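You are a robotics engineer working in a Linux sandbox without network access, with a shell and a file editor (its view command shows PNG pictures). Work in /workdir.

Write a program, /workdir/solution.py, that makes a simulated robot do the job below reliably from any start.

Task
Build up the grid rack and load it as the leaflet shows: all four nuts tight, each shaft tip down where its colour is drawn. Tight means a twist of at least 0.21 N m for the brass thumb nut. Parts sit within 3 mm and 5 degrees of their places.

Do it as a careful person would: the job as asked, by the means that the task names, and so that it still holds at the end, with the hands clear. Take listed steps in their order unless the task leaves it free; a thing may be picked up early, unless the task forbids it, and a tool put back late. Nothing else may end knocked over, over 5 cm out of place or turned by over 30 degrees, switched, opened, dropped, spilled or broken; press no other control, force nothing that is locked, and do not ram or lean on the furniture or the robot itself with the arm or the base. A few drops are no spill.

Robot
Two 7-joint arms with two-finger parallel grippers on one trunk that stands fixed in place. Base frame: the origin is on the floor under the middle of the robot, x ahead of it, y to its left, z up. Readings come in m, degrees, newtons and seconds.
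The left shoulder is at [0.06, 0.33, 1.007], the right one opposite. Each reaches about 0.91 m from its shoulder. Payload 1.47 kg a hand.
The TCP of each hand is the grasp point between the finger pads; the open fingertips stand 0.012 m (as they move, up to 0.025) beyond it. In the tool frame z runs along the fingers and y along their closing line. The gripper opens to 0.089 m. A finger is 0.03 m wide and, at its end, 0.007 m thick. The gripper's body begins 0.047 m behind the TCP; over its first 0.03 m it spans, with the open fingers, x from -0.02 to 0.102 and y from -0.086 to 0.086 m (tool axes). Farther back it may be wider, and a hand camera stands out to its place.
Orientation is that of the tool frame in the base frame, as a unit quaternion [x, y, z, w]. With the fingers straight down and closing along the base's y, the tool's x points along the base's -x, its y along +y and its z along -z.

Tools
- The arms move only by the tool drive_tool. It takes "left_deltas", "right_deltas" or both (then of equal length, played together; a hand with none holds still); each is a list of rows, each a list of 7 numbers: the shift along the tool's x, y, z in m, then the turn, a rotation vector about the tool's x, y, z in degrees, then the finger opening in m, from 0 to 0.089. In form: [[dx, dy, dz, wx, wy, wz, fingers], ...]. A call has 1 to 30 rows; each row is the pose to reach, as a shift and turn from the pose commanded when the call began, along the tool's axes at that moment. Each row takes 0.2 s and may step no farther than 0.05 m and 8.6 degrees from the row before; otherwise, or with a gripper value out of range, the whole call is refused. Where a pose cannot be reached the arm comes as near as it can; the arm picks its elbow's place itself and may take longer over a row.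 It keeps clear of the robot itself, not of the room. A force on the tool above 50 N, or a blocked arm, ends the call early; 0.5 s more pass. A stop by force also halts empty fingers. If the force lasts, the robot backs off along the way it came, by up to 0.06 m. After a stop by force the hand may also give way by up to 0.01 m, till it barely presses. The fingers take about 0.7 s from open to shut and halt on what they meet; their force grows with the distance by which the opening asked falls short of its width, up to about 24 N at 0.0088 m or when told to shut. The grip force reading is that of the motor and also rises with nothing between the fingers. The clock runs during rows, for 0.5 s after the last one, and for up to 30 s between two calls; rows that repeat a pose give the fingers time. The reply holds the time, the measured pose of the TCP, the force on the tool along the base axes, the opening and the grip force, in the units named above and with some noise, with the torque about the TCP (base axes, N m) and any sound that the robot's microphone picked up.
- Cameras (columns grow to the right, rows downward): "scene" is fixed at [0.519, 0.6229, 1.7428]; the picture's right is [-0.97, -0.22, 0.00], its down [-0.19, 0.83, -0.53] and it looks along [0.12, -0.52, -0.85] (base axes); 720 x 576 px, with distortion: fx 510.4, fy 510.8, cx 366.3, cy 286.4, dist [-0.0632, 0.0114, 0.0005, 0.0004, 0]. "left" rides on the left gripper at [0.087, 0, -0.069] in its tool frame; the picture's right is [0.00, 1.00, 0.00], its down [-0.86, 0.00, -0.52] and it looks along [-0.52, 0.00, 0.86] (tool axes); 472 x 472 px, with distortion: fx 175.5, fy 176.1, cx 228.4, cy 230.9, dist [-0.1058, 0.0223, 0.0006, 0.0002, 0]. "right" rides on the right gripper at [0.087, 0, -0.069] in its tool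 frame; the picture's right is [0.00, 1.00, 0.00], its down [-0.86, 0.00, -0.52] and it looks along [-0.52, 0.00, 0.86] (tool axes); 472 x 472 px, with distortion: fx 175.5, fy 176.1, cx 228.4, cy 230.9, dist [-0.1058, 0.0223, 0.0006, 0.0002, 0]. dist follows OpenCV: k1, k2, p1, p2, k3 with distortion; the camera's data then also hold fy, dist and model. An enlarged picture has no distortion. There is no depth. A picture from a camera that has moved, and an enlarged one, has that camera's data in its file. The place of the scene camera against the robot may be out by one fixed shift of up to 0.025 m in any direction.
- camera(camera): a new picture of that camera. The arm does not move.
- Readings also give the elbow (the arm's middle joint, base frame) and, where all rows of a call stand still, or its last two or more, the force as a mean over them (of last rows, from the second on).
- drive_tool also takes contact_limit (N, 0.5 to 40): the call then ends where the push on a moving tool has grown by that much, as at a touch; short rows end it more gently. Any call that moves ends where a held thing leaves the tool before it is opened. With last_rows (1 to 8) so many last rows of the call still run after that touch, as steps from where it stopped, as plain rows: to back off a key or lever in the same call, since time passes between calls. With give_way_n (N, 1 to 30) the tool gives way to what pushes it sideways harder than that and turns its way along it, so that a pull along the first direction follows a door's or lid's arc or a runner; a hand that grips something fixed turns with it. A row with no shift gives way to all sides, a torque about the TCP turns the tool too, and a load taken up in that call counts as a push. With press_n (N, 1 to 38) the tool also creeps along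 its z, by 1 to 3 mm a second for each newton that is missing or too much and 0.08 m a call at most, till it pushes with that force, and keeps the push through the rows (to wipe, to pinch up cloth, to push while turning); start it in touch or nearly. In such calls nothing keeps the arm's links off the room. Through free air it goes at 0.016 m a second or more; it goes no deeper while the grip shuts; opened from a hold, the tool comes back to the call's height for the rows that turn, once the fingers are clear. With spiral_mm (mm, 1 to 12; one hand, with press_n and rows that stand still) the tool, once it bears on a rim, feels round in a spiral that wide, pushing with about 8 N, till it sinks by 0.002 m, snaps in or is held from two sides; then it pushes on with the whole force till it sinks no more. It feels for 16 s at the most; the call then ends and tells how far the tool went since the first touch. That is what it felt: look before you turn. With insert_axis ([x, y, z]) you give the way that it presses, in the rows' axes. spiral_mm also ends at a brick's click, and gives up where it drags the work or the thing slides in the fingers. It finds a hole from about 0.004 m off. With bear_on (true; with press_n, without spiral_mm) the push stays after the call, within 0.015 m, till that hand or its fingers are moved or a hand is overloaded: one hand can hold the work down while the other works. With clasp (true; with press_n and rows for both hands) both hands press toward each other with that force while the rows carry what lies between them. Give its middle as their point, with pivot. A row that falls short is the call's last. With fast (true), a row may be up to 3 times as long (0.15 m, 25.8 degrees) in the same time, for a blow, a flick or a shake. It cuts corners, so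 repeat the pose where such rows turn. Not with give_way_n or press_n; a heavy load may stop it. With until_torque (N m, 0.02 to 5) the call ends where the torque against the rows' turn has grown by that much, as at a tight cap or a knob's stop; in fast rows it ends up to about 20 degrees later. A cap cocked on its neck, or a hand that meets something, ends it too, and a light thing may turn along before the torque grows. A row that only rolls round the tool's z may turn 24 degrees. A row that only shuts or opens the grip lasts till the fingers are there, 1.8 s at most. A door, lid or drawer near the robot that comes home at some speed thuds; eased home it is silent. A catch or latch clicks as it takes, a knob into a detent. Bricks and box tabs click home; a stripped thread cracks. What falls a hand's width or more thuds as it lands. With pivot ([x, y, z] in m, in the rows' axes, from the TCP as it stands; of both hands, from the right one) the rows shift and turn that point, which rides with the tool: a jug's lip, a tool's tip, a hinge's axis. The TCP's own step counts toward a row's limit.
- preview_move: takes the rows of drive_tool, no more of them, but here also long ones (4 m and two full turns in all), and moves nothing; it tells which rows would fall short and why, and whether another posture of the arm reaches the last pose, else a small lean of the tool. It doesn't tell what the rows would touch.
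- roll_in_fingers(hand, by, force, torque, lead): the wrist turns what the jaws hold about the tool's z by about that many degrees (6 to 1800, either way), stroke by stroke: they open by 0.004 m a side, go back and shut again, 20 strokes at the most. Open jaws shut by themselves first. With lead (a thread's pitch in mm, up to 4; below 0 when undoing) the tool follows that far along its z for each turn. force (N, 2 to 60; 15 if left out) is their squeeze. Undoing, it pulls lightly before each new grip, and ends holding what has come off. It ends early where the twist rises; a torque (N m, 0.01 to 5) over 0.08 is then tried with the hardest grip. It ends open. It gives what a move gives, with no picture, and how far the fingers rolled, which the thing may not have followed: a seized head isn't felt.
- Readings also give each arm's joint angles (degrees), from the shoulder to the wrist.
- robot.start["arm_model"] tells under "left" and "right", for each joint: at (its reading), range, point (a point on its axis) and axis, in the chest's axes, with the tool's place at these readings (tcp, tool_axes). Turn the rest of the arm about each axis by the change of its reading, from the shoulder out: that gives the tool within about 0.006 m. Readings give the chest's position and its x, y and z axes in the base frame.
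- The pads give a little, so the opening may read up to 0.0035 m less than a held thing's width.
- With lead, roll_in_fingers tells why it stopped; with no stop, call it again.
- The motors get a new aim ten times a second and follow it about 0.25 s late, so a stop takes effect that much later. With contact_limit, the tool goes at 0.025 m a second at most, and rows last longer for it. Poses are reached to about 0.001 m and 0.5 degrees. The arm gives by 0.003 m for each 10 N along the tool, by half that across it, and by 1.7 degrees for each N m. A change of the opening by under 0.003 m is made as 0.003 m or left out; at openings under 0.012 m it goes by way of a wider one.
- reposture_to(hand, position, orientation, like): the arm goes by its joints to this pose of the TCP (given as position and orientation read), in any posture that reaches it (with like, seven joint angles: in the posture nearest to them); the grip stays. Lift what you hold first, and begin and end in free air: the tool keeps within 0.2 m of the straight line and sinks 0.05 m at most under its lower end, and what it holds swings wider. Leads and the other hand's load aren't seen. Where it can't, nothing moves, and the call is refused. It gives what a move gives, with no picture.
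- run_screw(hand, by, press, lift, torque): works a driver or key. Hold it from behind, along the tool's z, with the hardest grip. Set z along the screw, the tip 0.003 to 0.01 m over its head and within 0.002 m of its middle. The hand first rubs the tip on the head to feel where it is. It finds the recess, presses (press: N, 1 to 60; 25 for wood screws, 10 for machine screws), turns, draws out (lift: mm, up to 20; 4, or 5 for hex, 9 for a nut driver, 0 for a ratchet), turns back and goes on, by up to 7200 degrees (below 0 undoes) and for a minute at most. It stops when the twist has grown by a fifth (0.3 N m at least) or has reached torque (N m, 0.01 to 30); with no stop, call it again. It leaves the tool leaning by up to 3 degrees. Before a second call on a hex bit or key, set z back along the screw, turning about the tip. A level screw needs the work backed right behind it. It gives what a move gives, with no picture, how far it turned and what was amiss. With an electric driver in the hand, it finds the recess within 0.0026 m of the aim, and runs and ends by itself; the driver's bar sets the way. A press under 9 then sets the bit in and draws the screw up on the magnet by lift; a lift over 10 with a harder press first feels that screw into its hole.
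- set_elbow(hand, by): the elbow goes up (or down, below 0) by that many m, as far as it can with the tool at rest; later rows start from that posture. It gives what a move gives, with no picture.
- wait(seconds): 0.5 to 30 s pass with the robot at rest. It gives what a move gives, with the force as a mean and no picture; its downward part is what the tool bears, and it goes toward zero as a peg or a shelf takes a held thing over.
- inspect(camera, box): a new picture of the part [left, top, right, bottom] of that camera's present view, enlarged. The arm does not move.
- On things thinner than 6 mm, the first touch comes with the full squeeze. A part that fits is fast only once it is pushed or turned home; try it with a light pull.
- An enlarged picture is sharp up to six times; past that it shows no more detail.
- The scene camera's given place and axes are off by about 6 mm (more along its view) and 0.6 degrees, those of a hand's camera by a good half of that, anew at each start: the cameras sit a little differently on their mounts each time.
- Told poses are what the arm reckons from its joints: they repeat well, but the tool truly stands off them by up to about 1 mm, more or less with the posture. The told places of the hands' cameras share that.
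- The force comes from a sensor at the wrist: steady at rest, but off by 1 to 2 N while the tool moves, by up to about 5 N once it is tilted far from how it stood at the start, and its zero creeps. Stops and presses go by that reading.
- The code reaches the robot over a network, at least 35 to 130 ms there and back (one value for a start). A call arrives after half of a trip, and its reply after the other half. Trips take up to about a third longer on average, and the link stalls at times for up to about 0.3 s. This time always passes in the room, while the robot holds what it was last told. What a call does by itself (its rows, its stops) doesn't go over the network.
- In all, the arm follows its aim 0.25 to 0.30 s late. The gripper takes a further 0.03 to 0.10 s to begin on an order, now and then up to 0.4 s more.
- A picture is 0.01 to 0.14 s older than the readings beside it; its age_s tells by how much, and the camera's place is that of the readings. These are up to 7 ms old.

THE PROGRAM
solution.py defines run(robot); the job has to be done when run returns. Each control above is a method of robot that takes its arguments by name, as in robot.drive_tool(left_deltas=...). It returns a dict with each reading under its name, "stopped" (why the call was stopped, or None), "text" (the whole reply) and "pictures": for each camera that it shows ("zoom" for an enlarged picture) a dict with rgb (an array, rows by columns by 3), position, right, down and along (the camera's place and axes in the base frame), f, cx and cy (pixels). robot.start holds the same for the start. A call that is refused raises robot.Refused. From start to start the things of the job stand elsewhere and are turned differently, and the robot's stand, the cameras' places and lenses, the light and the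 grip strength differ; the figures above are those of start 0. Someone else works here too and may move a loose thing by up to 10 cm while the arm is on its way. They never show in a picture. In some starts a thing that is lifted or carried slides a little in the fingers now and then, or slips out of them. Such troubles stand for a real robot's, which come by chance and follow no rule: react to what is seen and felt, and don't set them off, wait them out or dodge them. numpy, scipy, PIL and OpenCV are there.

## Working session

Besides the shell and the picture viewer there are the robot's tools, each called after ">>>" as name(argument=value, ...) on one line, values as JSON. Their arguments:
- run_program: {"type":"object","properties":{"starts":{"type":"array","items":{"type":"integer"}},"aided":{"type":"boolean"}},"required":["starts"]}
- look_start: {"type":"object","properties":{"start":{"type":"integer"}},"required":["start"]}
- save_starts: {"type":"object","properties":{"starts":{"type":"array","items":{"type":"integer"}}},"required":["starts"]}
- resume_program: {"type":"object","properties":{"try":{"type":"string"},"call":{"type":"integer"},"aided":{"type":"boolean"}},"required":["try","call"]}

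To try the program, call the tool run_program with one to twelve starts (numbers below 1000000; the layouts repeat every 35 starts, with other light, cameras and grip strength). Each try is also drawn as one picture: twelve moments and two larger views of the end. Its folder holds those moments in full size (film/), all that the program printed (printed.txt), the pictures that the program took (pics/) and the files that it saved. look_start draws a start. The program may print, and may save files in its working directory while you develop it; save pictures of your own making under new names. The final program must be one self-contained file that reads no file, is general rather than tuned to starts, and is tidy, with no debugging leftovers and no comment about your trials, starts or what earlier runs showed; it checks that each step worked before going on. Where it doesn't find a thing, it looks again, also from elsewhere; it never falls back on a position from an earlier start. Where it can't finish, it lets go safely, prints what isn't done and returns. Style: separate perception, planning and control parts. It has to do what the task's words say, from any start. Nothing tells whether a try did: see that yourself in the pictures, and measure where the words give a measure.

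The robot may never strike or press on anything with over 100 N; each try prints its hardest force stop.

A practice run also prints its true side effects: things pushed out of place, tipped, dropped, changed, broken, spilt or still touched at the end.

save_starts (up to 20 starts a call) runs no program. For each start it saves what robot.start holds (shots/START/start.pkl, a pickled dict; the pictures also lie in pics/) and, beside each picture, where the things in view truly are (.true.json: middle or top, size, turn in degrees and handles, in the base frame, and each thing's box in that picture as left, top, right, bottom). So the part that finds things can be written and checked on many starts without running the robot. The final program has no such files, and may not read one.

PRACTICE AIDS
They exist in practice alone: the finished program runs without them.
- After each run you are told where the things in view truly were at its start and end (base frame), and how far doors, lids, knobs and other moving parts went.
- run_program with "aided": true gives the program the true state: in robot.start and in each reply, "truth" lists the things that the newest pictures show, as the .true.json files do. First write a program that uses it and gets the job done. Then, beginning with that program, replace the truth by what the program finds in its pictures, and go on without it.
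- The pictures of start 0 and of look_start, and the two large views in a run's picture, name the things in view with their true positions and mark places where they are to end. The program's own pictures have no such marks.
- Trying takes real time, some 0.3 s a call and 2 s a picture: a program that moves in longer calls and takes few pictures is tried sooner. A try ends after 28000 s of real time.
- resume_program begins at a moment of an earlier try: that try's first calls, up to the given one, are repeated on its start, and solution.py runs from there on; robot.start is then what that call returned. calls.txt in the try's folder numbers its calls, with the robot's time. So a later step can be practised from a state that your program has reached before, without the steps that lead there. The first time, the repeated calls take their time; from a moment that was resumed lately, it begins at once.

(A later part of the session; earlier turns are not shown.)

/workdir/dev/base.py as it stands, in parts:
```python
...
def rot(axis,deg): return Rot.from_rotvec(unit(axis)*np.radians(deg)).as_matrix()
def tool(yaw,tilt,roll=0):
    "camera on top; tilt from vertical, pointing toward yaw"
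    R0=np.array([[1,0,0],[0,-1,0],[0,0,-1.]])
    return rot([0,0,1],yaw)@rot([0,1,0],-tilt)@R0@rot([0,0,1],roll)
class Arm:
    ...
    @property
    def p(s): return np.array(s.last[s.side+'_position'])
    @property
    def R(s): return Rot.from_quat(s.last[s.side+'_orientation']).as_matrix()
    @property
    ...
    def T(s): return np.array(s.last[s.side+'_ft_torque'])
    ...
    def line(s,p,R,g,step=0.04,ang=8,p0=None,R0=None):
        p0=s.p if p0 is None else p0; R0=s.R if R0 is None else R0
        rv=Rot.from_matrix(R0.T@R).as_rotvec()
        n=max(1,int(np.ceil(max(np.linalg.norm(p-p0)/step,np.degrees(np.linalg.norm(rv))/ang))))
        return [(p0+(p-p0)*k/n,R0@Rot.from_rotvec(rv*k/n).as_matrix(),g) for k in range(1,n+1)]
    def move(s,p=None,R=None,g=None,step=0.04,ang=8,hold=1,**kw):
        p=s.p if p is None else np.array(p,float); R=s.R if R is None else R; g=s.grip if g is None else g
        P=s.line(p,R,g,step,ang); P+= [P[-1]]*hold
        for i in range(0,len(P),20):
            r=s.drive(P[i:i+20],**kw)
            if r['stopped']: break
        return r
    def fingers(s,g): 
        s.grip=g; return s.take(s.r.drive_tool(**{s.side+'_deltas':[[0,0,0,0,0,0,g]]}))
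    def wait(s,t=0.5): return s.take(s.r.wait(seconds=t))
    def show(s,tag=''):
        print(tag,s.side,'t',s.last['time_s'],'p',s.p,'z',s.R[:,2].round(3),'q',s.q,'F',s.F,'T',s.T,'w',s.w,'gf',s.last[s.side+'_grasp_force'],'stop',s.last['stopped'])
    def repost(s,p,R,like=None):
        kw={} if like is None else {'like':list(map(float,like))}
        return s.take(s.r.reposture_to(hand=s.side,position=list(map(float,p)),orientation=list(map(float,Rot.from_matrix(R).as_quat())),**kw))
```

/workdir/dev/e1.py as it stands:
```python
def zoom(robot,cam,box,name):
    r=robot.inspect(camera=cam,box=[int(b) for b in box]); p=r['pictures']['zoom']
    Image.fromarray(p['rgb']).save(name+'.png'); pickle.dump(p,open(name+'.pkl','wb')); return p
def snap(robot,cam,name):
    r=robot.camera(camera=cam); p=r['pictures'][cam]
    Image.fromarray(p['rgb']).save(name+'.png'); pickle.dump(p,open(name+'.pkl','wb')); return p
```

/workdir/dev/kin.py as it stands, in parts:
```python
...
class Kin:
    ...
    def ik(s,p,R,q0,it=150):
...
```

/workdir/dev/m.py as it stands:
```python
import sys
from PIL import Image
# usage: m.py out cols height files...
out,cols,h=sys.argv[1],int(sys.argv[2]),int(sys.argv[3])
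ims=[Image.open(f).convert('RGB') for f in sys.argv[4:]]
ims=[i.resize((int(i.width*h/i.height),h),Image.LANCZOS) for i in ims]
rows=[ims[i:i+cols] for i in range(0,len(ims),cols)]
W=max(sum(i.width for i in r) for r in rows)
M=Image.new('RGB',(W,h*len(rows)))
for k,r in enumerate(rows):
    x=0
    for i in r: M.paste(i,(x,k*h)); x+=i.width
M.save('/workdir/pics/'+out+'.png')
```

View /workdir/pics/a.png

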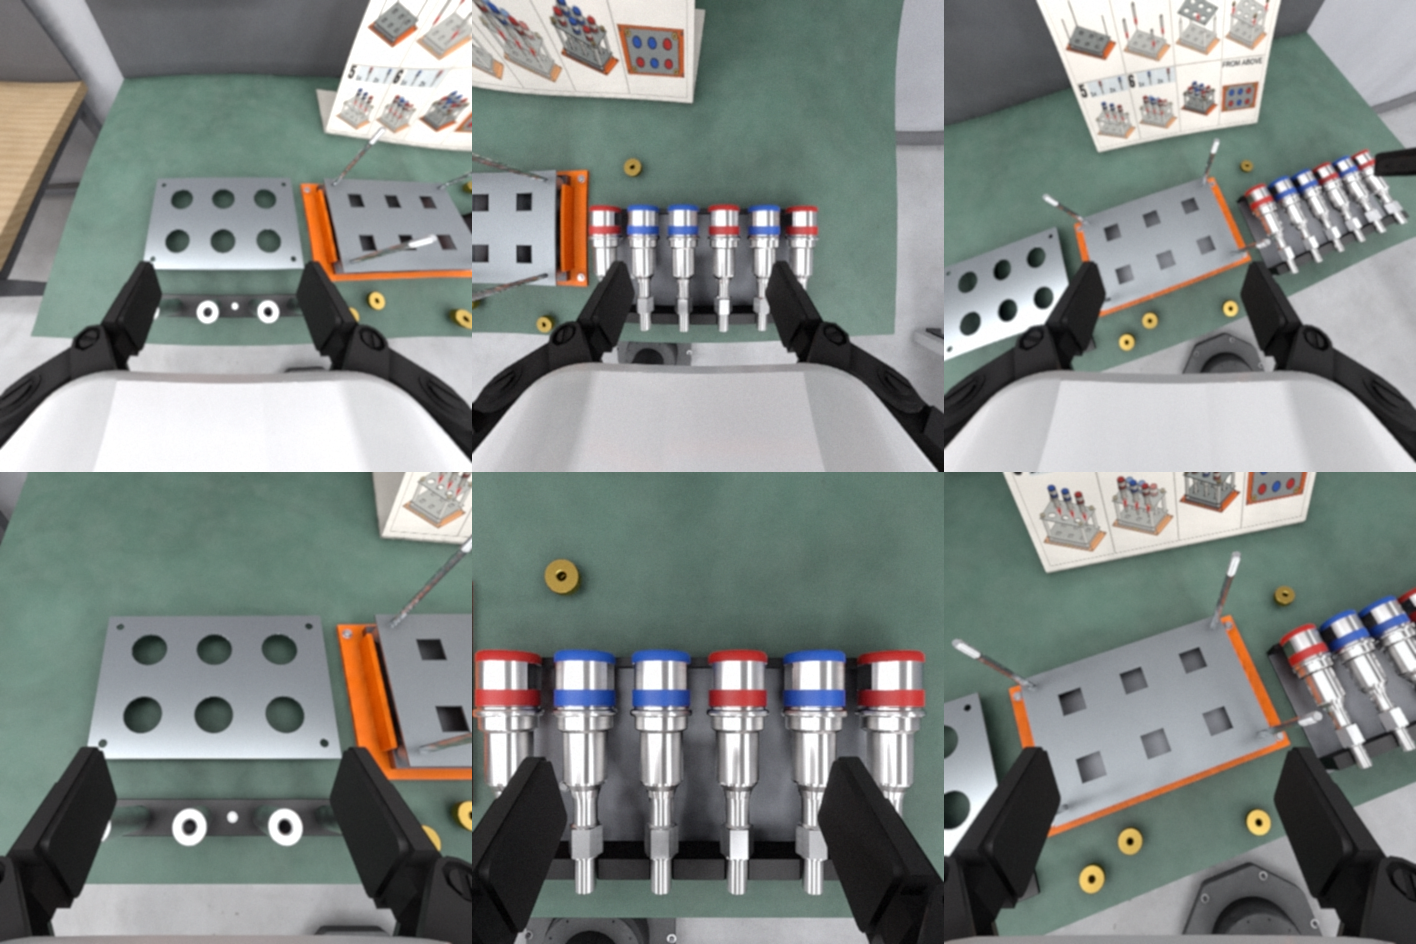

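View /workdir/pics/b.png

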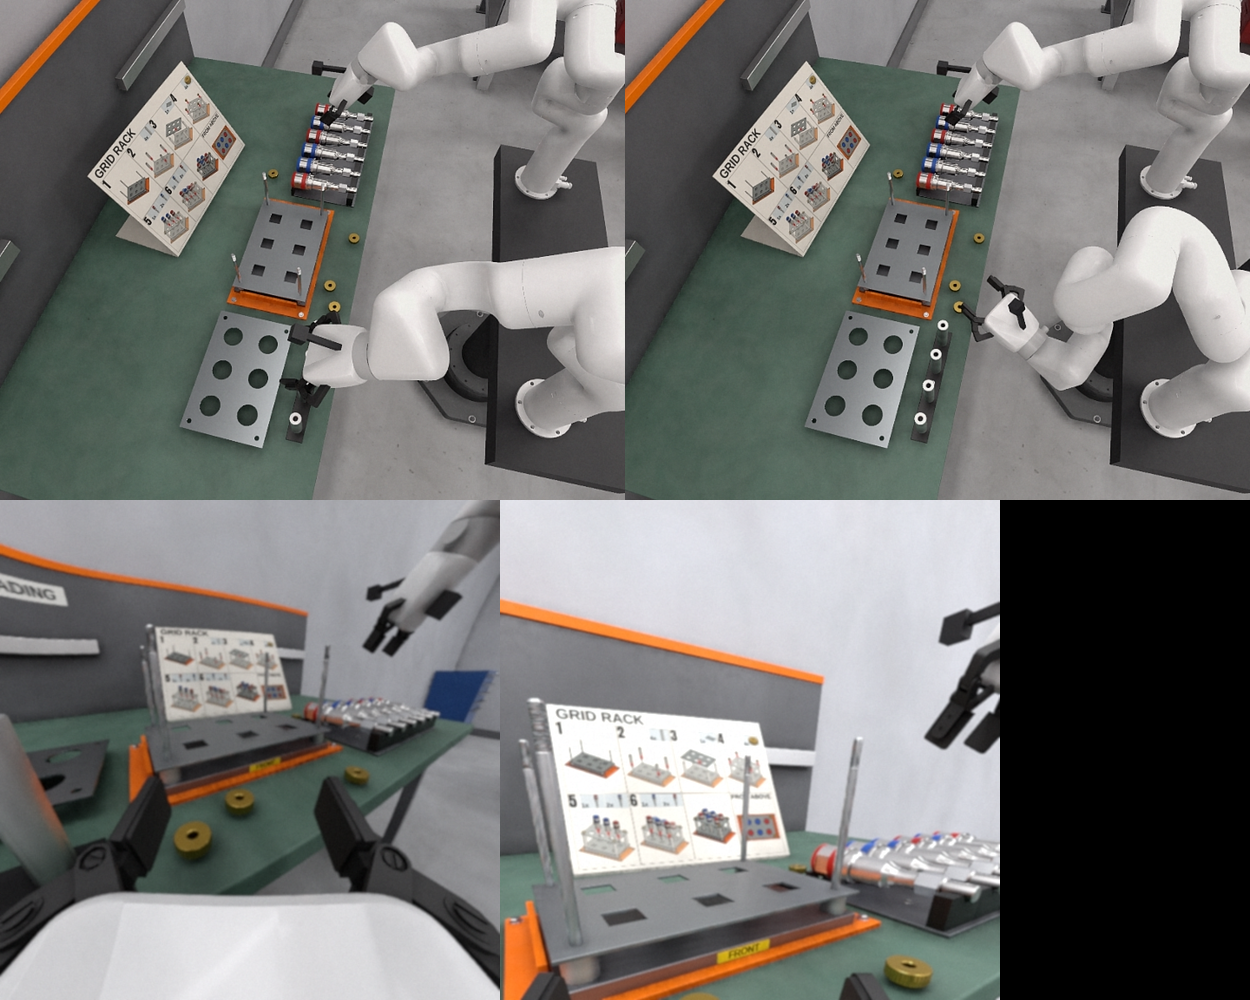

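```bash
cd /workdir/dev; sed -i '/^if __name__/,$d; /^from base import/d' kin.py; cat >> e1.py <<'EOF'
def proj(p,X):
    d=np.array([p['right'],p['down'],p['along']])@(np.array(X)-p['position'])
    x,y=d[0]/d[2],d[1]/d[2]
    if 'dist' in p:
        k1,k2,p1,p2,k3=p['dist']; r2=x*x+y*y; s=1+k1*r2+k2*r2*r2
        x,y=x*s+2*p1*x*y+p2*(r2+2*x*x),y*s+p1*(r2+2*y*y)+2*p2*x*y
    return np.array([p['cx']+p['f']*x,p['cy']+p.get('fy',p['f'])*y]),d[2]
def camnow(A):
    s=A.r.start; p=dict(s['pictures'][A.side]); R0=Rot.from_quat(s[A.side+'_orientation']).as_matrix(); D=A.R@R0.T
    p['position']=A.p+D@(p['position']-np.array(s[A.side+'_position']))
    for k in('right','down','along'): p[k]=D@p[k]
    return p
def look(A,X,half,name,cam=None):
    p=camnow(A) if cam is None else A.r.start['pictures']['scene']
    uv,d=proj(p,X); h=max(half/d*p['f'],30); H,W=p['rgb'].shape[:2]
    b=[max(0,uv[0]-h),max(0,uv[1]-h),min(W,uv[0]+h),min(H,uv[1]+h)]
    r=A.r.inspect(camera=cam or A.side,box=[int(x) for x in b]); z=r['pictures']['zoom']; z['tp']=A.p; z['tR']=A.R
    Image.fromarray(z['rgb']).save(name+'.png'); pickle.dump(z,open(name+'.pkl','wb')); return z
def home(A,p,R):
    k=Kin(A.r.start,A.side); sh=k.pt[0]; a=np.degrees(np.arctan2(p[1]-sh[1],p[0]-sh[0]))*(1 if A.side=='right' else -1)
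    q,e=k.ik(np.array(p),R,[a,0,0,110,0,40,0]); print('ik',q,e)
    A.repost(p,R,q); A.show('home')
EOF
cat > x.py <<'EOF'
def run(robot):
    L=Arm(robot,'left'); R=Arm(robot,'right')
    home(L,[0.55,0.33,1.05],tool(0,31)); home(R,[0.55,-0.33,1.05],tool(0,31))
    R.move([0.62,-0.285,0.93],tool(0,31)); R.show()
    look(R,[0.66,-0.285,0.78],0.1,'sh_top')
    look(R,[0.71,-0.314,0.78],0.045,'sh_head');look(R,[0.61,-0.314,0.78],0.045,'sh_tip')
    R.move([0.55,-0.55,0.95],tool(30,50)); R.move([0.62,-0.56,0.83],tool(75,75)); R.show()
    look(R,[0.66,-0.43,0.77],0.11,'sh_side')
    R.move([0.55,-0.55,0.98],tool(30,50)); 
    R.move([0.8,-0.2,0.98],tool(20,80)); R.show()
    look(R,[1.02,-0.1,0.82],0.13,'leaf')
    R.move([0.55,-0.33,1.05],tool(0,31)); R.show()
    for i,(p,y,t) in enumerate([([0.68,0.08,1.0],-20,31),([0.62,0.2,1.0],-50,50),([0.62,0.02,1.0],10,45),([0.66,0.12,1.05],-60,20),([0.60,0.1,0.98],-20,65)]):
        L.move(p,tool(y,t)); L.show()
        look(L,[0.72,0.08,0.79],0.17,'rack%d'%i)
    L.move([0.646,0.199,0.96],tool(-10,51.6)); L.show(); look(L,[0.646,0.199,0.91],0.03,'stud')
    L.move([0.582,0.357,0.96],tool(0,51.6)); L.move([0.582,0.357,0.88],tool(0,51.6));L.show(); look(L,[0.582,0.357,0.852],0.03,'spacer')
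    L.move([0.5,0.6,0.96],tool(0,51.6)); L.move([0.62,0.66,0.85],tool(-20,80)); L.move([0.66,0.66,0.80],tool(-60,95)); L.show()
    look(L,[0.73,0.45,0.75],0.15,'pl_side')
    look(L,L.p,0.12,'grip',cam='scene')
    L.move([0.62,0.66,0.95],tool(-20,80)); 
EOF
cat > mk.sh <<'EOF'
cat base.py kin.py e1.py x.py > ../solution.py
EOF
sh mk.sh
```

```text
(no output)
```

>>> run_program(starts=[0])

```text
start 0: the program ran to its end; ended at 53 s after 34 calls; force stops 0; side effects: none; picture: runs/004_start0/film.png
truly, at the start (base frame, m): grid plate middle [0.73, 0.41, 0.763], turned -90.0 degrees; tall spacer middle [0.582, 0.487, 0.799], turned -90.0 degrees; tall spacer middle [0.582, 0.422, 0.799], turned -90.0 degrees; tall spacer middle [0.582, 0.357, 0.799], turned -90.0 degrees; tall spacer middle [0.582, 0.292, 0.799], turned -90.0 degrees; red banded shaft middle [0.66, -0.14, 0.78], turned 0.0 degrees; blue banded shaft middle [0.66, -0.198, 0.78], turned 0.0 degrees; blue banded shaft middle [0.66, -0.256, 0.78], turned 0.0 degrees; red banded shaft middle [0.66, -0.314, 0.78], turned 0.0 degrees; blue banded shaft middle [0.66, -0.372, 0.78], turned 0.0 degrees; red banded shaft middle [0.66, -0.43, 0.78], turned 0.0 degrees; brass thumb nut middle [0.561, 0.2, 0.747], turned 134.0 degrees; brass thumb nut middle [0.583, 0.147, 0.747], turned 173.0 degrees; brass thumb nut middle [0.55, -0.004, 0.747], turned -95.0 degrees; brass thumb nut middle [0.819, -0.169, 0.747], turned 11.0 degrees
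truly, at the end (base frame, m): grid plate middle [0.73, 0.41, 0.763], turned -90.0 degrees; tall spacer middle [0.582, 0.487, 0.799], turned -90.0 degrees; tall spacer middle [0.582, 0.422, 0.799], turned -90.0 degrees; tall spacer middle [0.582, 0.357, 0.799], turned -90.0 degrees; tall spacer middle [0.582, 0.292, 0.799], turned -90.0 degrees; red banded shaft middle [0.66, -0.14, 0.78], turned 0.0 degrees; blue banded shaft middle [0.66, -0.198, 0.78], turned 0.0 degrees; blue banded shaft middle [0.66, -0.256, 0.78], turned 0.0 degrees; red banded shaft middle [0.66, -0.314, 0.78], turned 0.0 degrees; blue banded shaft middle [0.66, -0.372, 0.78], turned 0.0 degrees; red banded shaft middle [0.66, -0.43, 0.78], turned 0.0 degrees; brass thumb nut middle [0.561, 0.2, 0.747], turned 134.0 degrees; brass thumb nut middle [0.583, 0.147, 0.747], turned 173.0 degrees; brass thumb nut middle [0.55, -0.004, 0.747], turned -95.0 degrees; brass thumb nut middle [0.819, -0.169, 0.747], turned 11.0 degrees
3  -0.2  33.6   0. ] F [-0.1 -0.1  0.3] T [0.02 0.01 0.02] w 0.0889 gf 0.1 stop None
ik [ -0.0061 -18.7431  -0.0044 134.4918   0.0014  33.2466  -0.016 ] 8.990174741593313e-06
home right t 7.2 p [ 0.5493 -0.3301  1.0494] z [ 0.513 -0.002 -0.858] q [  1.2 -18.8  -1.1 134.6  -1.   33.3   0.9] F [ 0.1 -0.6  0.6] T [0.08 0.09 0.06] w 0.0889 gf 0.0 stop None
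 right t 8.9 p [ 0.6208 -0.2843  0.9302] z [ 0.517 -0.001 -0.856] q [  1.4   4.7   2.9 130.9 -10.7  13.6  14. ] F [ 0.2 -0.3  0.6] T [0.05 0.09 0.03] w 0.0889 gf 0.0 stop None
 right t 14.4 p [ 0.6201 -0.5605  0.8291] z [ 0.247  0.932 -0.264] q [ -43.1   69.    -2.2   53.8   62.2  105.5 -131.3] F [0.3 1.1 0.1] T [-0.05  0.1   0.  ] w 0.0889 gf 0.1 stop None
 right t 20.1 p [ 0.8003 -0.2001  0.9791] z [ 0.926  0.334 -0.177] q [   5.3   31.4    3.8   94.2  155.4   26.9 -162. ] F [0.2 0.2 1. ] T [-0.05  0.22  0.  ] w 0.0889 gf 0.1 stop None
 right t 23.8 p [ 0.55   -0.331   1.0491] z [ 0.514  0.003 -0.857] q [-26.9 -20.7  24.9 134.2  16.5  34.4 -11.9] F [ 0.2 -0.3  0.7] T [0.05 0.1  0.05] w 0.0889 gf 0.1 stop None
 left t 26.4 p [0.6803 0.0795 1.0009] z [ 0.488 -0.175 -0.855] q [ 12.2  18.   11.1 101.2  -8.9  30.2   8.2] F [-0.2  0.  -0.2] T [ 0.   -0.04  0.01] w 0.0889 gf 0.0 stop None
 left t 28.4 p [0.6198 0.2003 0.9999] z [ 0.495 -0.589 -0.639] q [-25.5   1.9  31.5 123.6  68.1  34.3 -96.3] F [ 0.4  0.7 -0.2] T [-0.07  0.02 -0.07] w 0.0889 gf 0.0 stop None
 left t 32.4 p [0.6193 0.0195 0.9992] z [ 0.693  0.124 -0.71 ] q [102.7  47.7 -80.5 109.4  29.2  27.9  29. ] F [ 0.4 -0.3  0.5] T [0.02 0.09 0.03] w 0.0889 gf 0.1 stop None
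 left t 35.4 p [0.6604 0.1202 1.0502] z [ 0.175 -0.3   -0.938] q [ 48.5  25.9 -45.1  81.4  36.3  69.8 -61.5] F [-0.1  0.7 -0.1] T [-0.1  -0.02 -0.01] w 0.0889 gf 0.0 stop None
 left t 38.5 p [0.5996 0.1002 0.9796] z [ 0.853 -0.306 -0.423] q [  94.4   13.3  -70.9  122.3  172.1   11.4 -159.1] F [-0.2  0.2 -0.2] T [ 0.02 -0.01  0.  ] w 0.0889 gf 0.0 stop None
 left t 40.1 p [0.6468 0.1993 0.9604] z [ 0.772 -0.136 -0.621] q [  49.1   14.5  -29.3  114.   125.5   -4.7 -113.7] F [-0.2  0.4  0.7] T [-0.02  0.04 -0.01] w 0.0889 gf 0.1 stop None
 left t 43.6 p [0.5816 0.3566 0.8796] z [ 0.782 -0.005 -0.623] q [  57.3   11.8  -57.4  133.   151.4   12.9 -143.7] F [0.1 0.1 0.8] T [0.01 0.1  0.01] w 0.0889 gf 0.0 stop None
 left t 50.0 p [0.653  0.6579 0.8065] z [ 0.593 -0.803  0.047] q [ 120.5 -100.3 -127.6   22.7   32.9   94.4 -112.5] F [0.7 0.8 0.3] T [ 0.09  0.02 -0.13] w 0.0889 gf 0.1 stop None
```

```bash
cd /workdir/runs/004_start0; python3 ../../dev/m.py a 4 472 sh_top.png sh_head.png sh_tip.png sh_side.png leaf.png stud.png spacer.png pl_side.png rack0.png rack1.png rack4.png grip.png
```

```text
(no output)
```

View /workdir/pics/a.png

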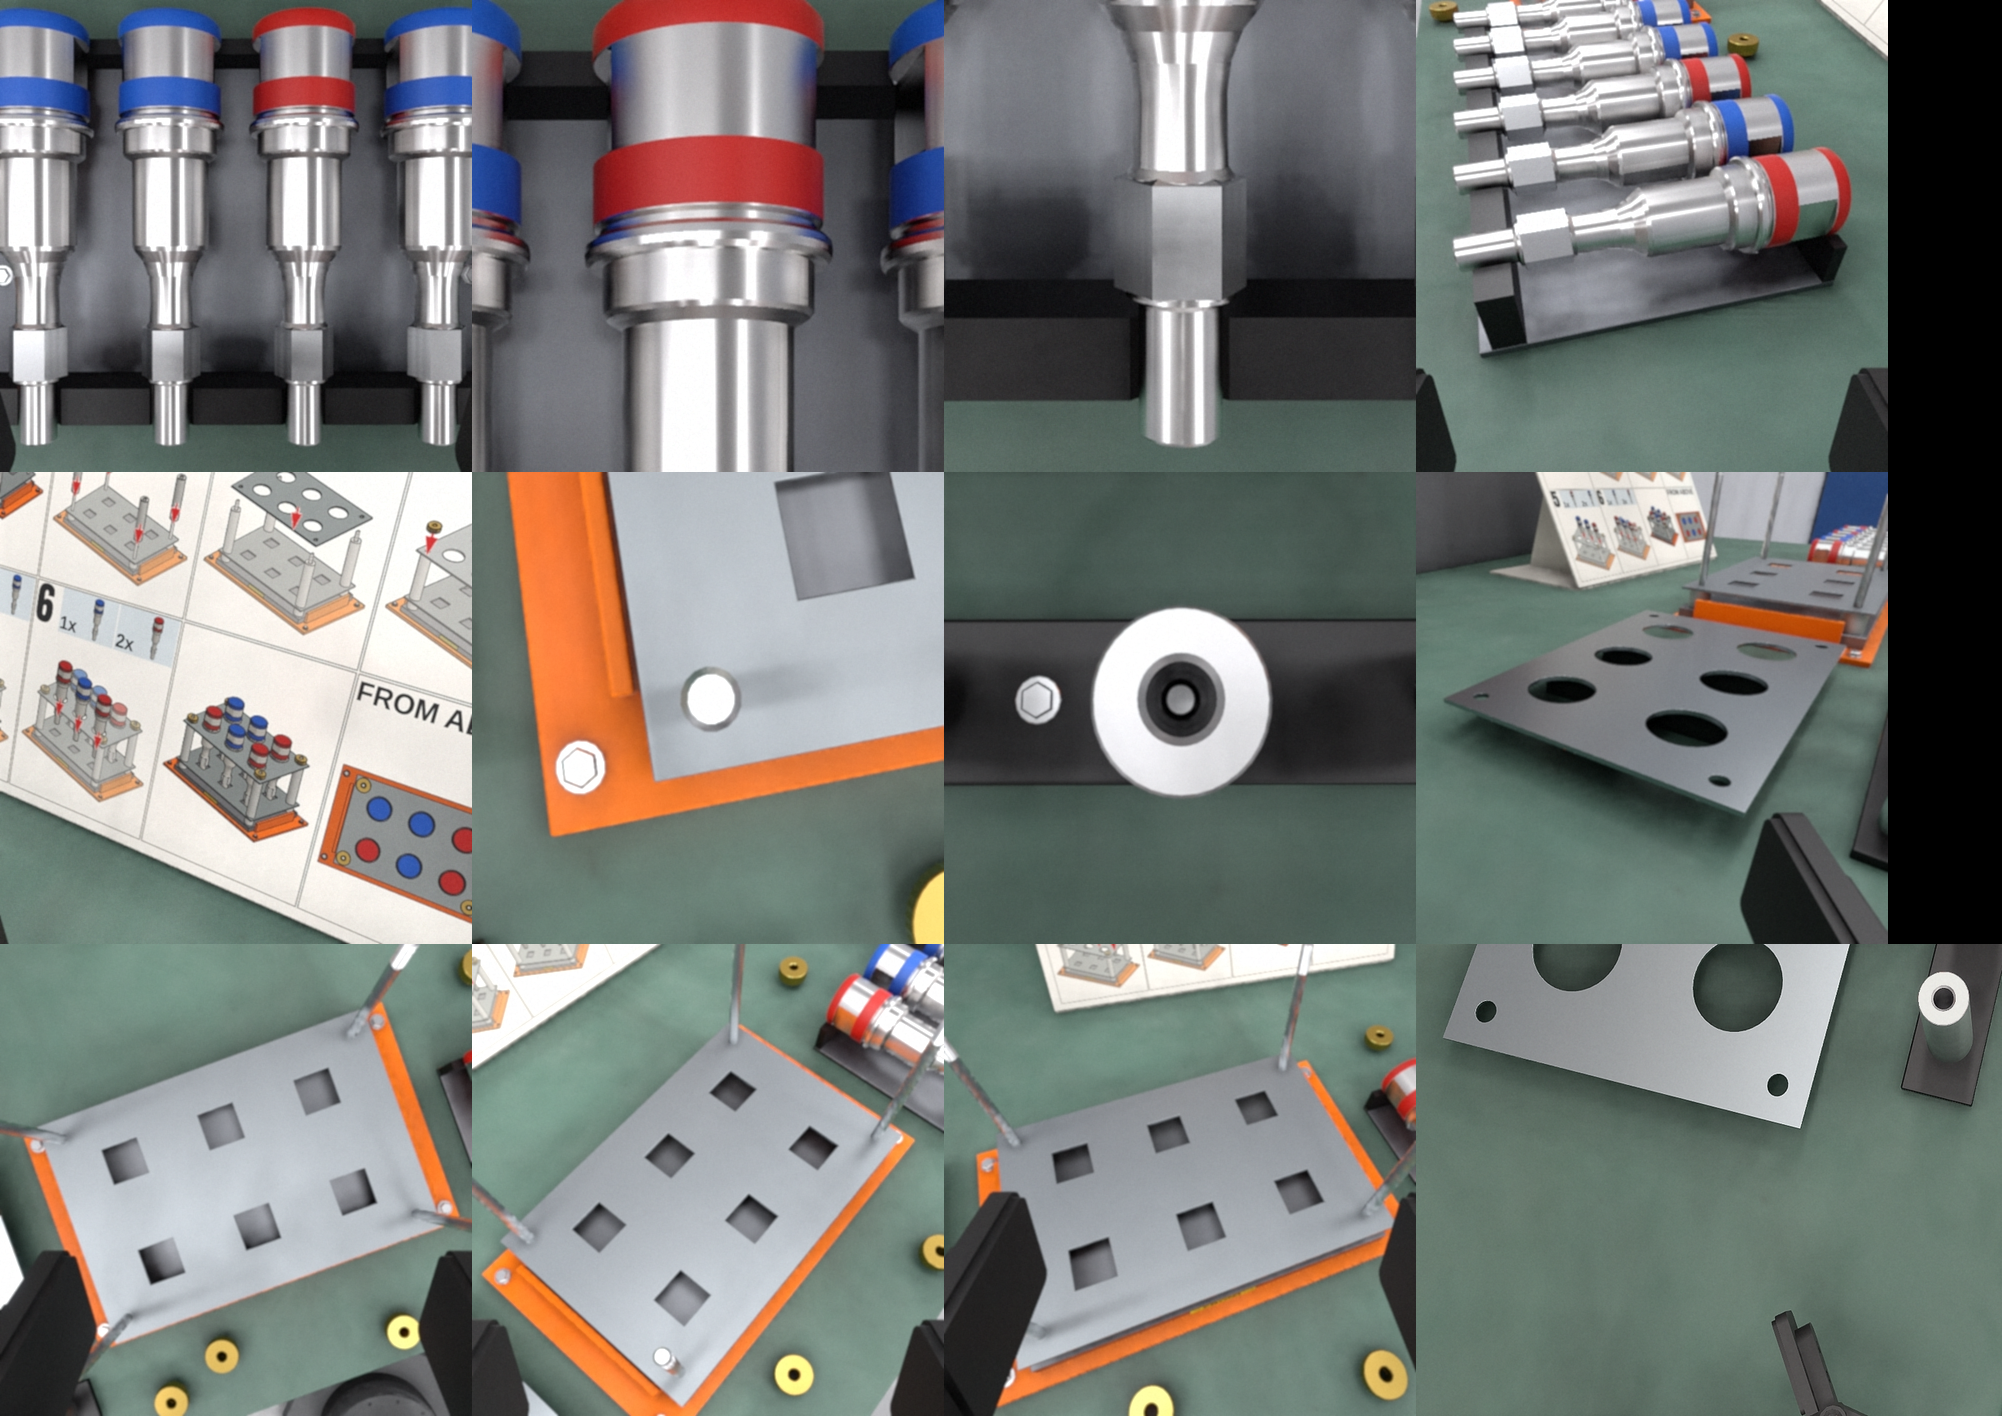

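```bash
cd /workdir/dev; cat > vis.py <<'EOF'
from scipy.optimize import least_squares
class View:
    def __init__(s,pic,mount=None):
        s.pic=pic; s.rgb=pic['rgb']; s.told_c=np.array(pic['position'],float)
        M=np.array([pic['right'],pic['down'],pic['along']],float); U,_,V=np.linalg.svd(M); s.told_M=U@V
        s.f=np.array([pic['f'],pic.get('fy',pic['f'])]); s.c0=np.array([pic['cx'],pic['cy']]); s.dist=pic.get('dist')
        s.set(np.zeros(6) if mount is None else mount)
    def set(s,m):
        s.c=s.told_c+s.told_M.T@m[:3]; s.M=cv2.Rodrigues(np.array(m[3:6],float))[0]@s.told_M
    def project(s,X):
        d=(X-s.c)@s.M.T; xy=d[...,:2]/np.maximum(d[...,2:],1e-4)
        if s.dist is not None:
            k1,k2,p1,p2,_=s.dist; x,y=xy[...,0],xy[...,1]; r2=x*x+y*y; k=1+k1*r2+k2*r2*r2
            xy=np.stack([x*k+2*p1*x*y+p2*(r2+2*x*x),y*k+p1*(r2+2*y*y)+2*p2*x*y],-1)
        return xy*s.f+s.c0
    def hit(s,uv,z):
        d=s.M.T@np.r_[(np.array(uv)-s.c0)/s.f,1]; return s.c+d*(z-s.c[2])/d[2]
    def sample(s,X):
        uv=s.project(X).astype(np.float32)
        return cv2.remap(s.rgb.astype(np.float32),uv[...,0],uv[...,1],cv2.INTER_LINEAR,borderValue=(np.nan,)*3)
def rect(cx,cy,hx,hy,z,n=8,m=0.15):
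    t=np.linspace(-1+m,1-m,n); P=[];N=[]
    for sg in(-1,1):
        P+=[[cx+sg*hx,cy+hy*a,z] for a in t]+[[cx+hx*a,cy+sg*hy,z] for a in t]; N+=[[sg,0,0]]*n+[[0,sg,0]]*n
    return np.array(P),np.array(N,float)
def circ(cx,cy,r,z,n=24):
    a=np.arange(n)*2*np.pi/n; N=np.c_[np.cos(a),np.sin(a),0*a]; return N*r+[cx,cy,z],N
def cat(L): return np.vstack([a for a,b in L]),np.vstack([b for a,b in L])
def edges(v,P,N,S,n=41):
    t=np.linspace(-S,S,n); prof=v.sample(P[:,None]+N[:,None]*t[None,:,None])
    g=np.linalg.norm(prof[:,2:]-prof[:,:-2],axis=2); ok=np.isfinite(g).all(1); g=np.nan_to_num(g)
    g=cv2.GaussianBlur(g,(7,1),1.5); k=g.argmax(1); ok&=(k>1)&(k<g.shape[1]-2)
    w=np.clip(g-0.6*g.max(1,keepdims=True),0,None)*(abs(np.arange(g.shape[1])-k[:,None])<8)
    o=(w*t[1:-1]).sum(1)/(w.sum(1)+1e-9); ok&=g.max(1)/(4*S/(n-1))>8/0.002
    uv=v.project(P+N*o[:,None]); T=np.cross(N,[0,0,1.]); d=v.project(P+N*o[:,None]+T*1e-4)-uv
    nn=np.c_[d[:,1],-d[:,0]]; nn/=np.linalg.norm(nn,axis=1,keepdims=True)+1e-12
    return ok,uv,nn
EOF
cat > fit1.py <<'EOF'
from base import *
exec(open('vis.py').read())
V=[View(pickle.load(open(f'../runs/004_start0/rack{i}.pkl','rb'))) for i in range(5)]
def model(x):
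    px,py,pz,yaw,hx,hy,h,Lx,Ly,ox,oy,oz=x[6:]
    L=[rect(i*hx,j*hy,h,h,0) for i in(-1,1) for j in(-1,0,1)]+[rect(0,0,Lx,Ly,0,20),rect(0,0,ox,oy,oz,20)]
    P,N=cat(L); R=rot([0,0,1],np.degrees(yaw)); return P@R.T+[px,py,pz],N@R.T
x=np.r_[np.zeros(6),0.72,0.08,0.78,0,0.0415,0.08,0.014,0.09,0.135,0.102,0.16,-0.034]
for it,S in enumerate([0.012,0.008,0.005,0.003,0.002,0.002]):
    P,N=model(x); obs=[]
    for v in V: v.set(x[:6]); obs.append(edges(v,P,N,S))
    def res(x):
        P,N=model(x); r=[]
        for v,(ok,uv,nn) in zip(V,obs):
            v.set(x[:6]); r.append(((v.project(P)-uv)*nn).sum(1)[ok])
        return np.concatenate(r+[x[:3]/0.003,x[3:6]/0.006])
    s=least_squares(res,x,loss='cauchy',f_scale=max(S*200,0.3),x_scale=0.001); x=s.x
    print(x.round(5),np.median(abs(s.fun)),len(s.fun))
print(np.sqrt(np.diag(np.linalg.inv(s.jac.T@s.jac)))*0.3*1000)
ims=[]
for v in V:
    v.set(x[:6]); im=cv2.resize(v.rgb,None,fx=1.5,fy=1.5)
    for u in v.project(model(x)[0]): cv2.circle(im,tuple(((u+.5)*1.5-.5).round().astype(int)),1,(255,0,0),-1)
    ims.append(im)
Image.fromarray(np.hstack(ims[:2])).save('../pics/a.png')
np.save('x0.npy',x)
EOF
python3 fit1.py
```

```text
[-0.0013  0.0024  0.0074  0.0057 -0.0005  0.0012  0.7198  0.0799  0.7792  0.0014  0.0414  0.0792  0.0144  0.0901  0.1352  0.1001  0.1645 -0.0348] 0.26363247208793705 1582
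[-0.0008  0.0022  0.0078  0.0065  0.0011  0.0009  0.7197  0.08    0.7793  0.0013  0.0413  0.0791  0.0144  0.0899  0.135   0.1     0.1647 -0.0344] 0.23592670470006022 1679
[-0.0006  0.0025  0.0078  0.0055  0.0014  0.0016  0.7198  0.0799  0.7794  0.002   0.0413  0.0791  0.0143  0.0899  0.1349  0.1     0.1646 -0.034 ] 0.2103152032925799 1663
[-0.0007  0.0027  0.0079  0.0047  0.0012  0.0017  0.7198  0.0799  0.7794  0.0022  0.0413  0.0791  0.0143  0.0898  0.1348  0.0999  0.1645 -0.0338] 0.20099879438907686 1665
[-0.0007  0.0029  0.008   0.0043  0.0012  0.0019  0.7198  0.0799  0.7794  0.0023  0.0413  0.079   0.0143  0.0898  0.1348  0.0999  0.1643 -0.0336] 0.21440585353520297 1683
[-0.0007  0.0029  0.008   0.0043  0.0011  0.0019  0.7198  0.0799  0.7794  0.0023  0.0413  0.079   0.0143  0.0898  0.1348  0.0999  0.1643 -0.0336] 0.2184418715925825 1682
[0.1147 0.1395 0.1573 0.3845 0.2916 0.3223 0.0391 0.0398 0.0789 0.3584 0.0308 0.0454 0.0141 0.0506 0.0779 0.0639 0.1057 0.1379]
```

View /workdir/pics/a.png

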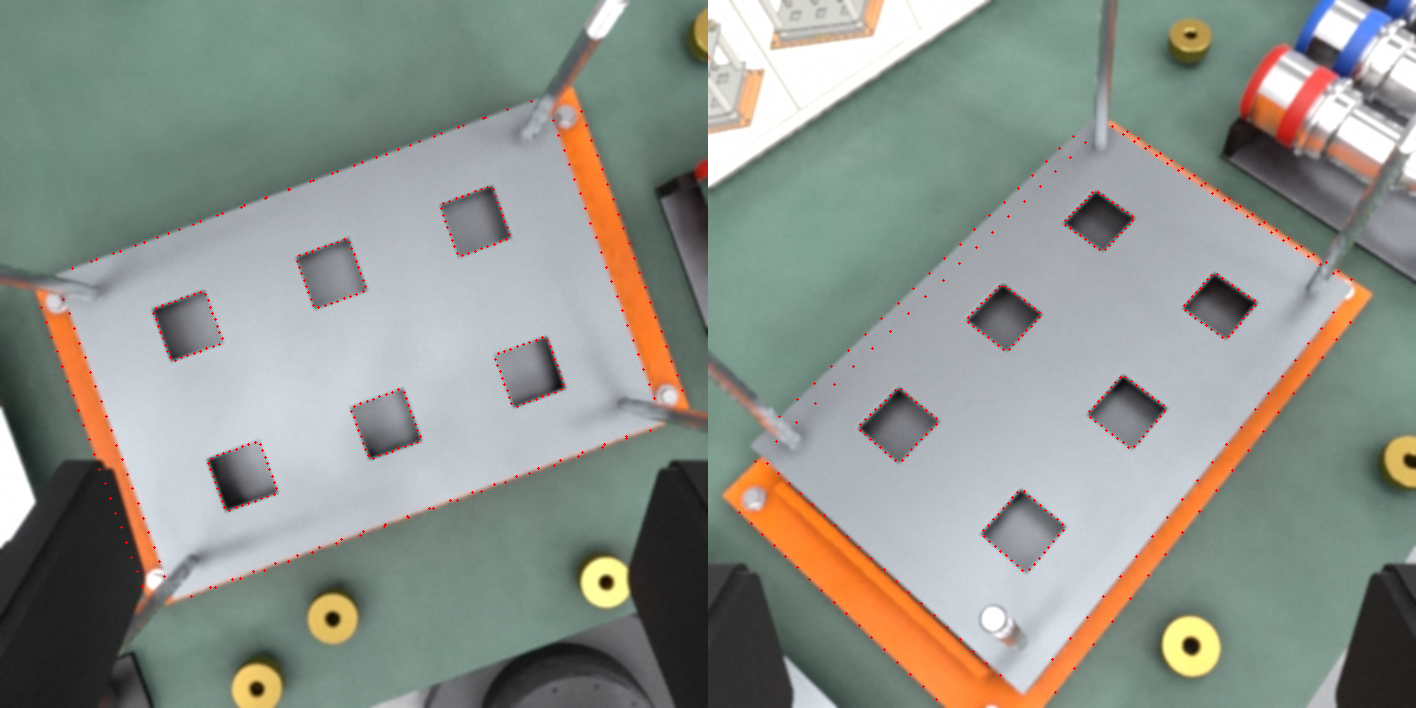

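```bash
cd /workdir/dev; cat > fit2.py <<'EOF'
from base import *
exec(open('vis.py').read())
x0=np.load('x0.npy'); ld=lambda n,m=None:View(pickle.load(open(f'../runs/004_start0/{n}.pkl','rb')),m)
a=ld('stud',x0[:6]); b=ld('rack1',x0[:6])
for z in (0.895,0.9,0.905,0.91): print(z,a.hit((711-472,699-472),z),b.hit(((993-708+.5)/1.5-.5,(620+.5)/1.5-.5),z), np.linalg.norm(a.hit((711-472-31,699-472),z)-a.hit((711-472+31,699-472),z)))
s=ld('spacer',x0[:6]); c=s.hit((1181.5-944,702-472),0.852); print(c,[np.linalg.norm(s.hit((1181.5-944+r,702-472),0.852)-c)*2 for r in (90,44,36)])
# shaft profile
v=ld('sh_top'); print(v.c)
def top(v,z,c,h,res):
    g=np.arange(-h,h,res); X=np.stack(np.broadcast_arrays(c[0]-g[:,None],c[1]-g[None,:],z),-1); return np.nan_to_num(v.sample(X)).astype(np.uint8)
im=top(v,0.78,[0.66,-0.285],0.1,0.00025)[:,280:720].copy()
for k in range(0,200,10): cv2.line(im,(0,k*4),(10,k*4),(255,255,0)); cv2.putText(im,str(k),(12,k*4+4),0,0.4,(255,255,0))
lf=ld('leaf').rgb
Image.fromarray(np.hstack([im,cv2.resize(lf[170:400,140:370],(800,800),interpolation=cv2.INTER_CUBIC)])).save('../pics/a.png')
EOF
python3 fit2.py
```

```text
0.895 [0.6457 0.1983 0.895 ] [0.6471 0.1986 0.895 ] 0.008629681747473134
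0.9 [0.6457 0.1983 0.9   ] [0.6465 0.1986 0.9   ] 0.008372098535940568
0.905 [0.6457 0.1983 0.905 ] [0.6459 0.1985 0.905 ] 0.008114515324408001
0.91 [0.6458 0.1983 0.91  ] [0.6453 0.1985 0.91  ] 0.007856932112875428
[0.5813 0.3572 0.852 ] [np.float64(0.02255296404495662), np.float64(0.011022804091017106), np.float64(0.009018218432836423)]
[ 0.6596 -0.2836  1.0348]
```

View /workdir/pics/a.png

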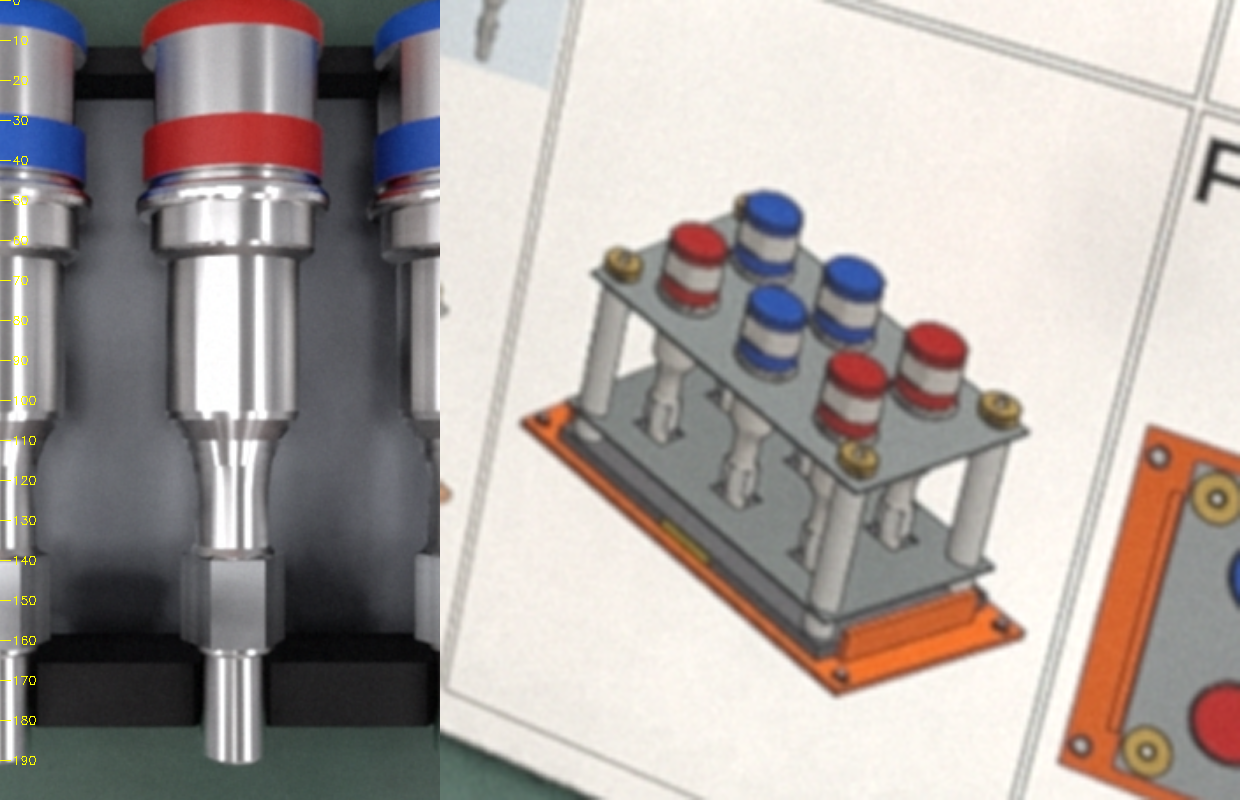

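```bash
cd /workdir/dev
cat > x.py <<'EOF'
def run(robot):
    L=Arm(robot,'left'); R=Arm(robot,'right')
    home(L,[0.55,0.33,1.05],tool(0,31)); home(R,[0.5,-0.4,1.05],tool(0,31))
    C=np.array([0.72,0.08,0]); th=51.6
    for y,(sx,sy) in zip([0.292,0.357,0.422,0.487],[(1,-1),(1,1),(-1,-1),(-1,1)]):
        T=tool(0,th)
        L.move([0.582,y,0.92],T,0.045); L.move([0.582,y,0.838],hold=2); L.show('at')
        L.fingers(0); L.show('grip'); F0=L.wait(0.5); L.show()
        L.move([0.582,y,0.90],step=0.015); L.move([0.582,y,1.04]); L.wait(); L.show('lifted')
        s=C+[sx*0.074,sy*0.119,0]; yaw=np.degrees(np.arctan2(s[1]-0.33,s[0]-0.06)); T=tool(yaw,th)
        L.move(s+[0,0,1.04],T); L.move(s+[0,0,1.006],T,hold=2); L.move(s+[0,0,1.006],T,hold=2);L.show('over')
        look(L,L.p,0.02,'sp%d'%(y*1000))
        r=L.move(s+[0,0,0.86],T,step=0.01,contact_limit=6); L.show('in')
        L.wait(); L.show()
        L.fingers(0.045); L.move(s+[0,0,0.96],T); 
    T=tool(0,22); P=np.array([0.73,0.41,0]); g=np.array([-0.0413,0.0396,0])
    tip=0.021; fw=tip*np.sin(np.radians(22))
    L.move([0.69,0.3,1.0],T,0.066)
    L.move(P+g+[-0.003,0,0.83],T,0.066); L.show()
    L.move(P+g+[-0.003,0,0.80],T,0.066,hold=2); L.show()
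    look(L,L.p,0.07,'pl0')
    L.move(P+g+[-0.003,0,0.773],T,step=0.01,contact_limit=4); L.show()
    L.fingers(0); L.show('grip');L.wait(); L.show()
    look(L,L.p,0.07,'pl1')
    L.move(L.p+[0,0,0.03],step=0.01); L.wait(); L.show('up')
    L.move(L.p+[0,0,0.15],step=0.02); L.wait(); L.show('up')
    snap(robot,'left','pl2'); look(L,L.p,0.17,'pl3',cam='scene')
    L.move(C+g+[-0.003,0,0.95],T,step=0.02); L.move(C+g+[-0.003,0,0.922],T,step=0.02,hold=2); L.wait(); L.show('over')
    snap(robot,'left','pl4'); look(L,L.p,0.17,'pl5',cam='scene')
    L.move(C+g+[-0.003,0,0.89],T,step=0.005,contact_limit=5); L.show('down'); L.wait(); L.show()
    L.fingers(0.066); L.move(L.p+[0,0,0.08]); snap(robot,'left','pl6')
EOF
sh mk.sh
```

```text
(no output)
```

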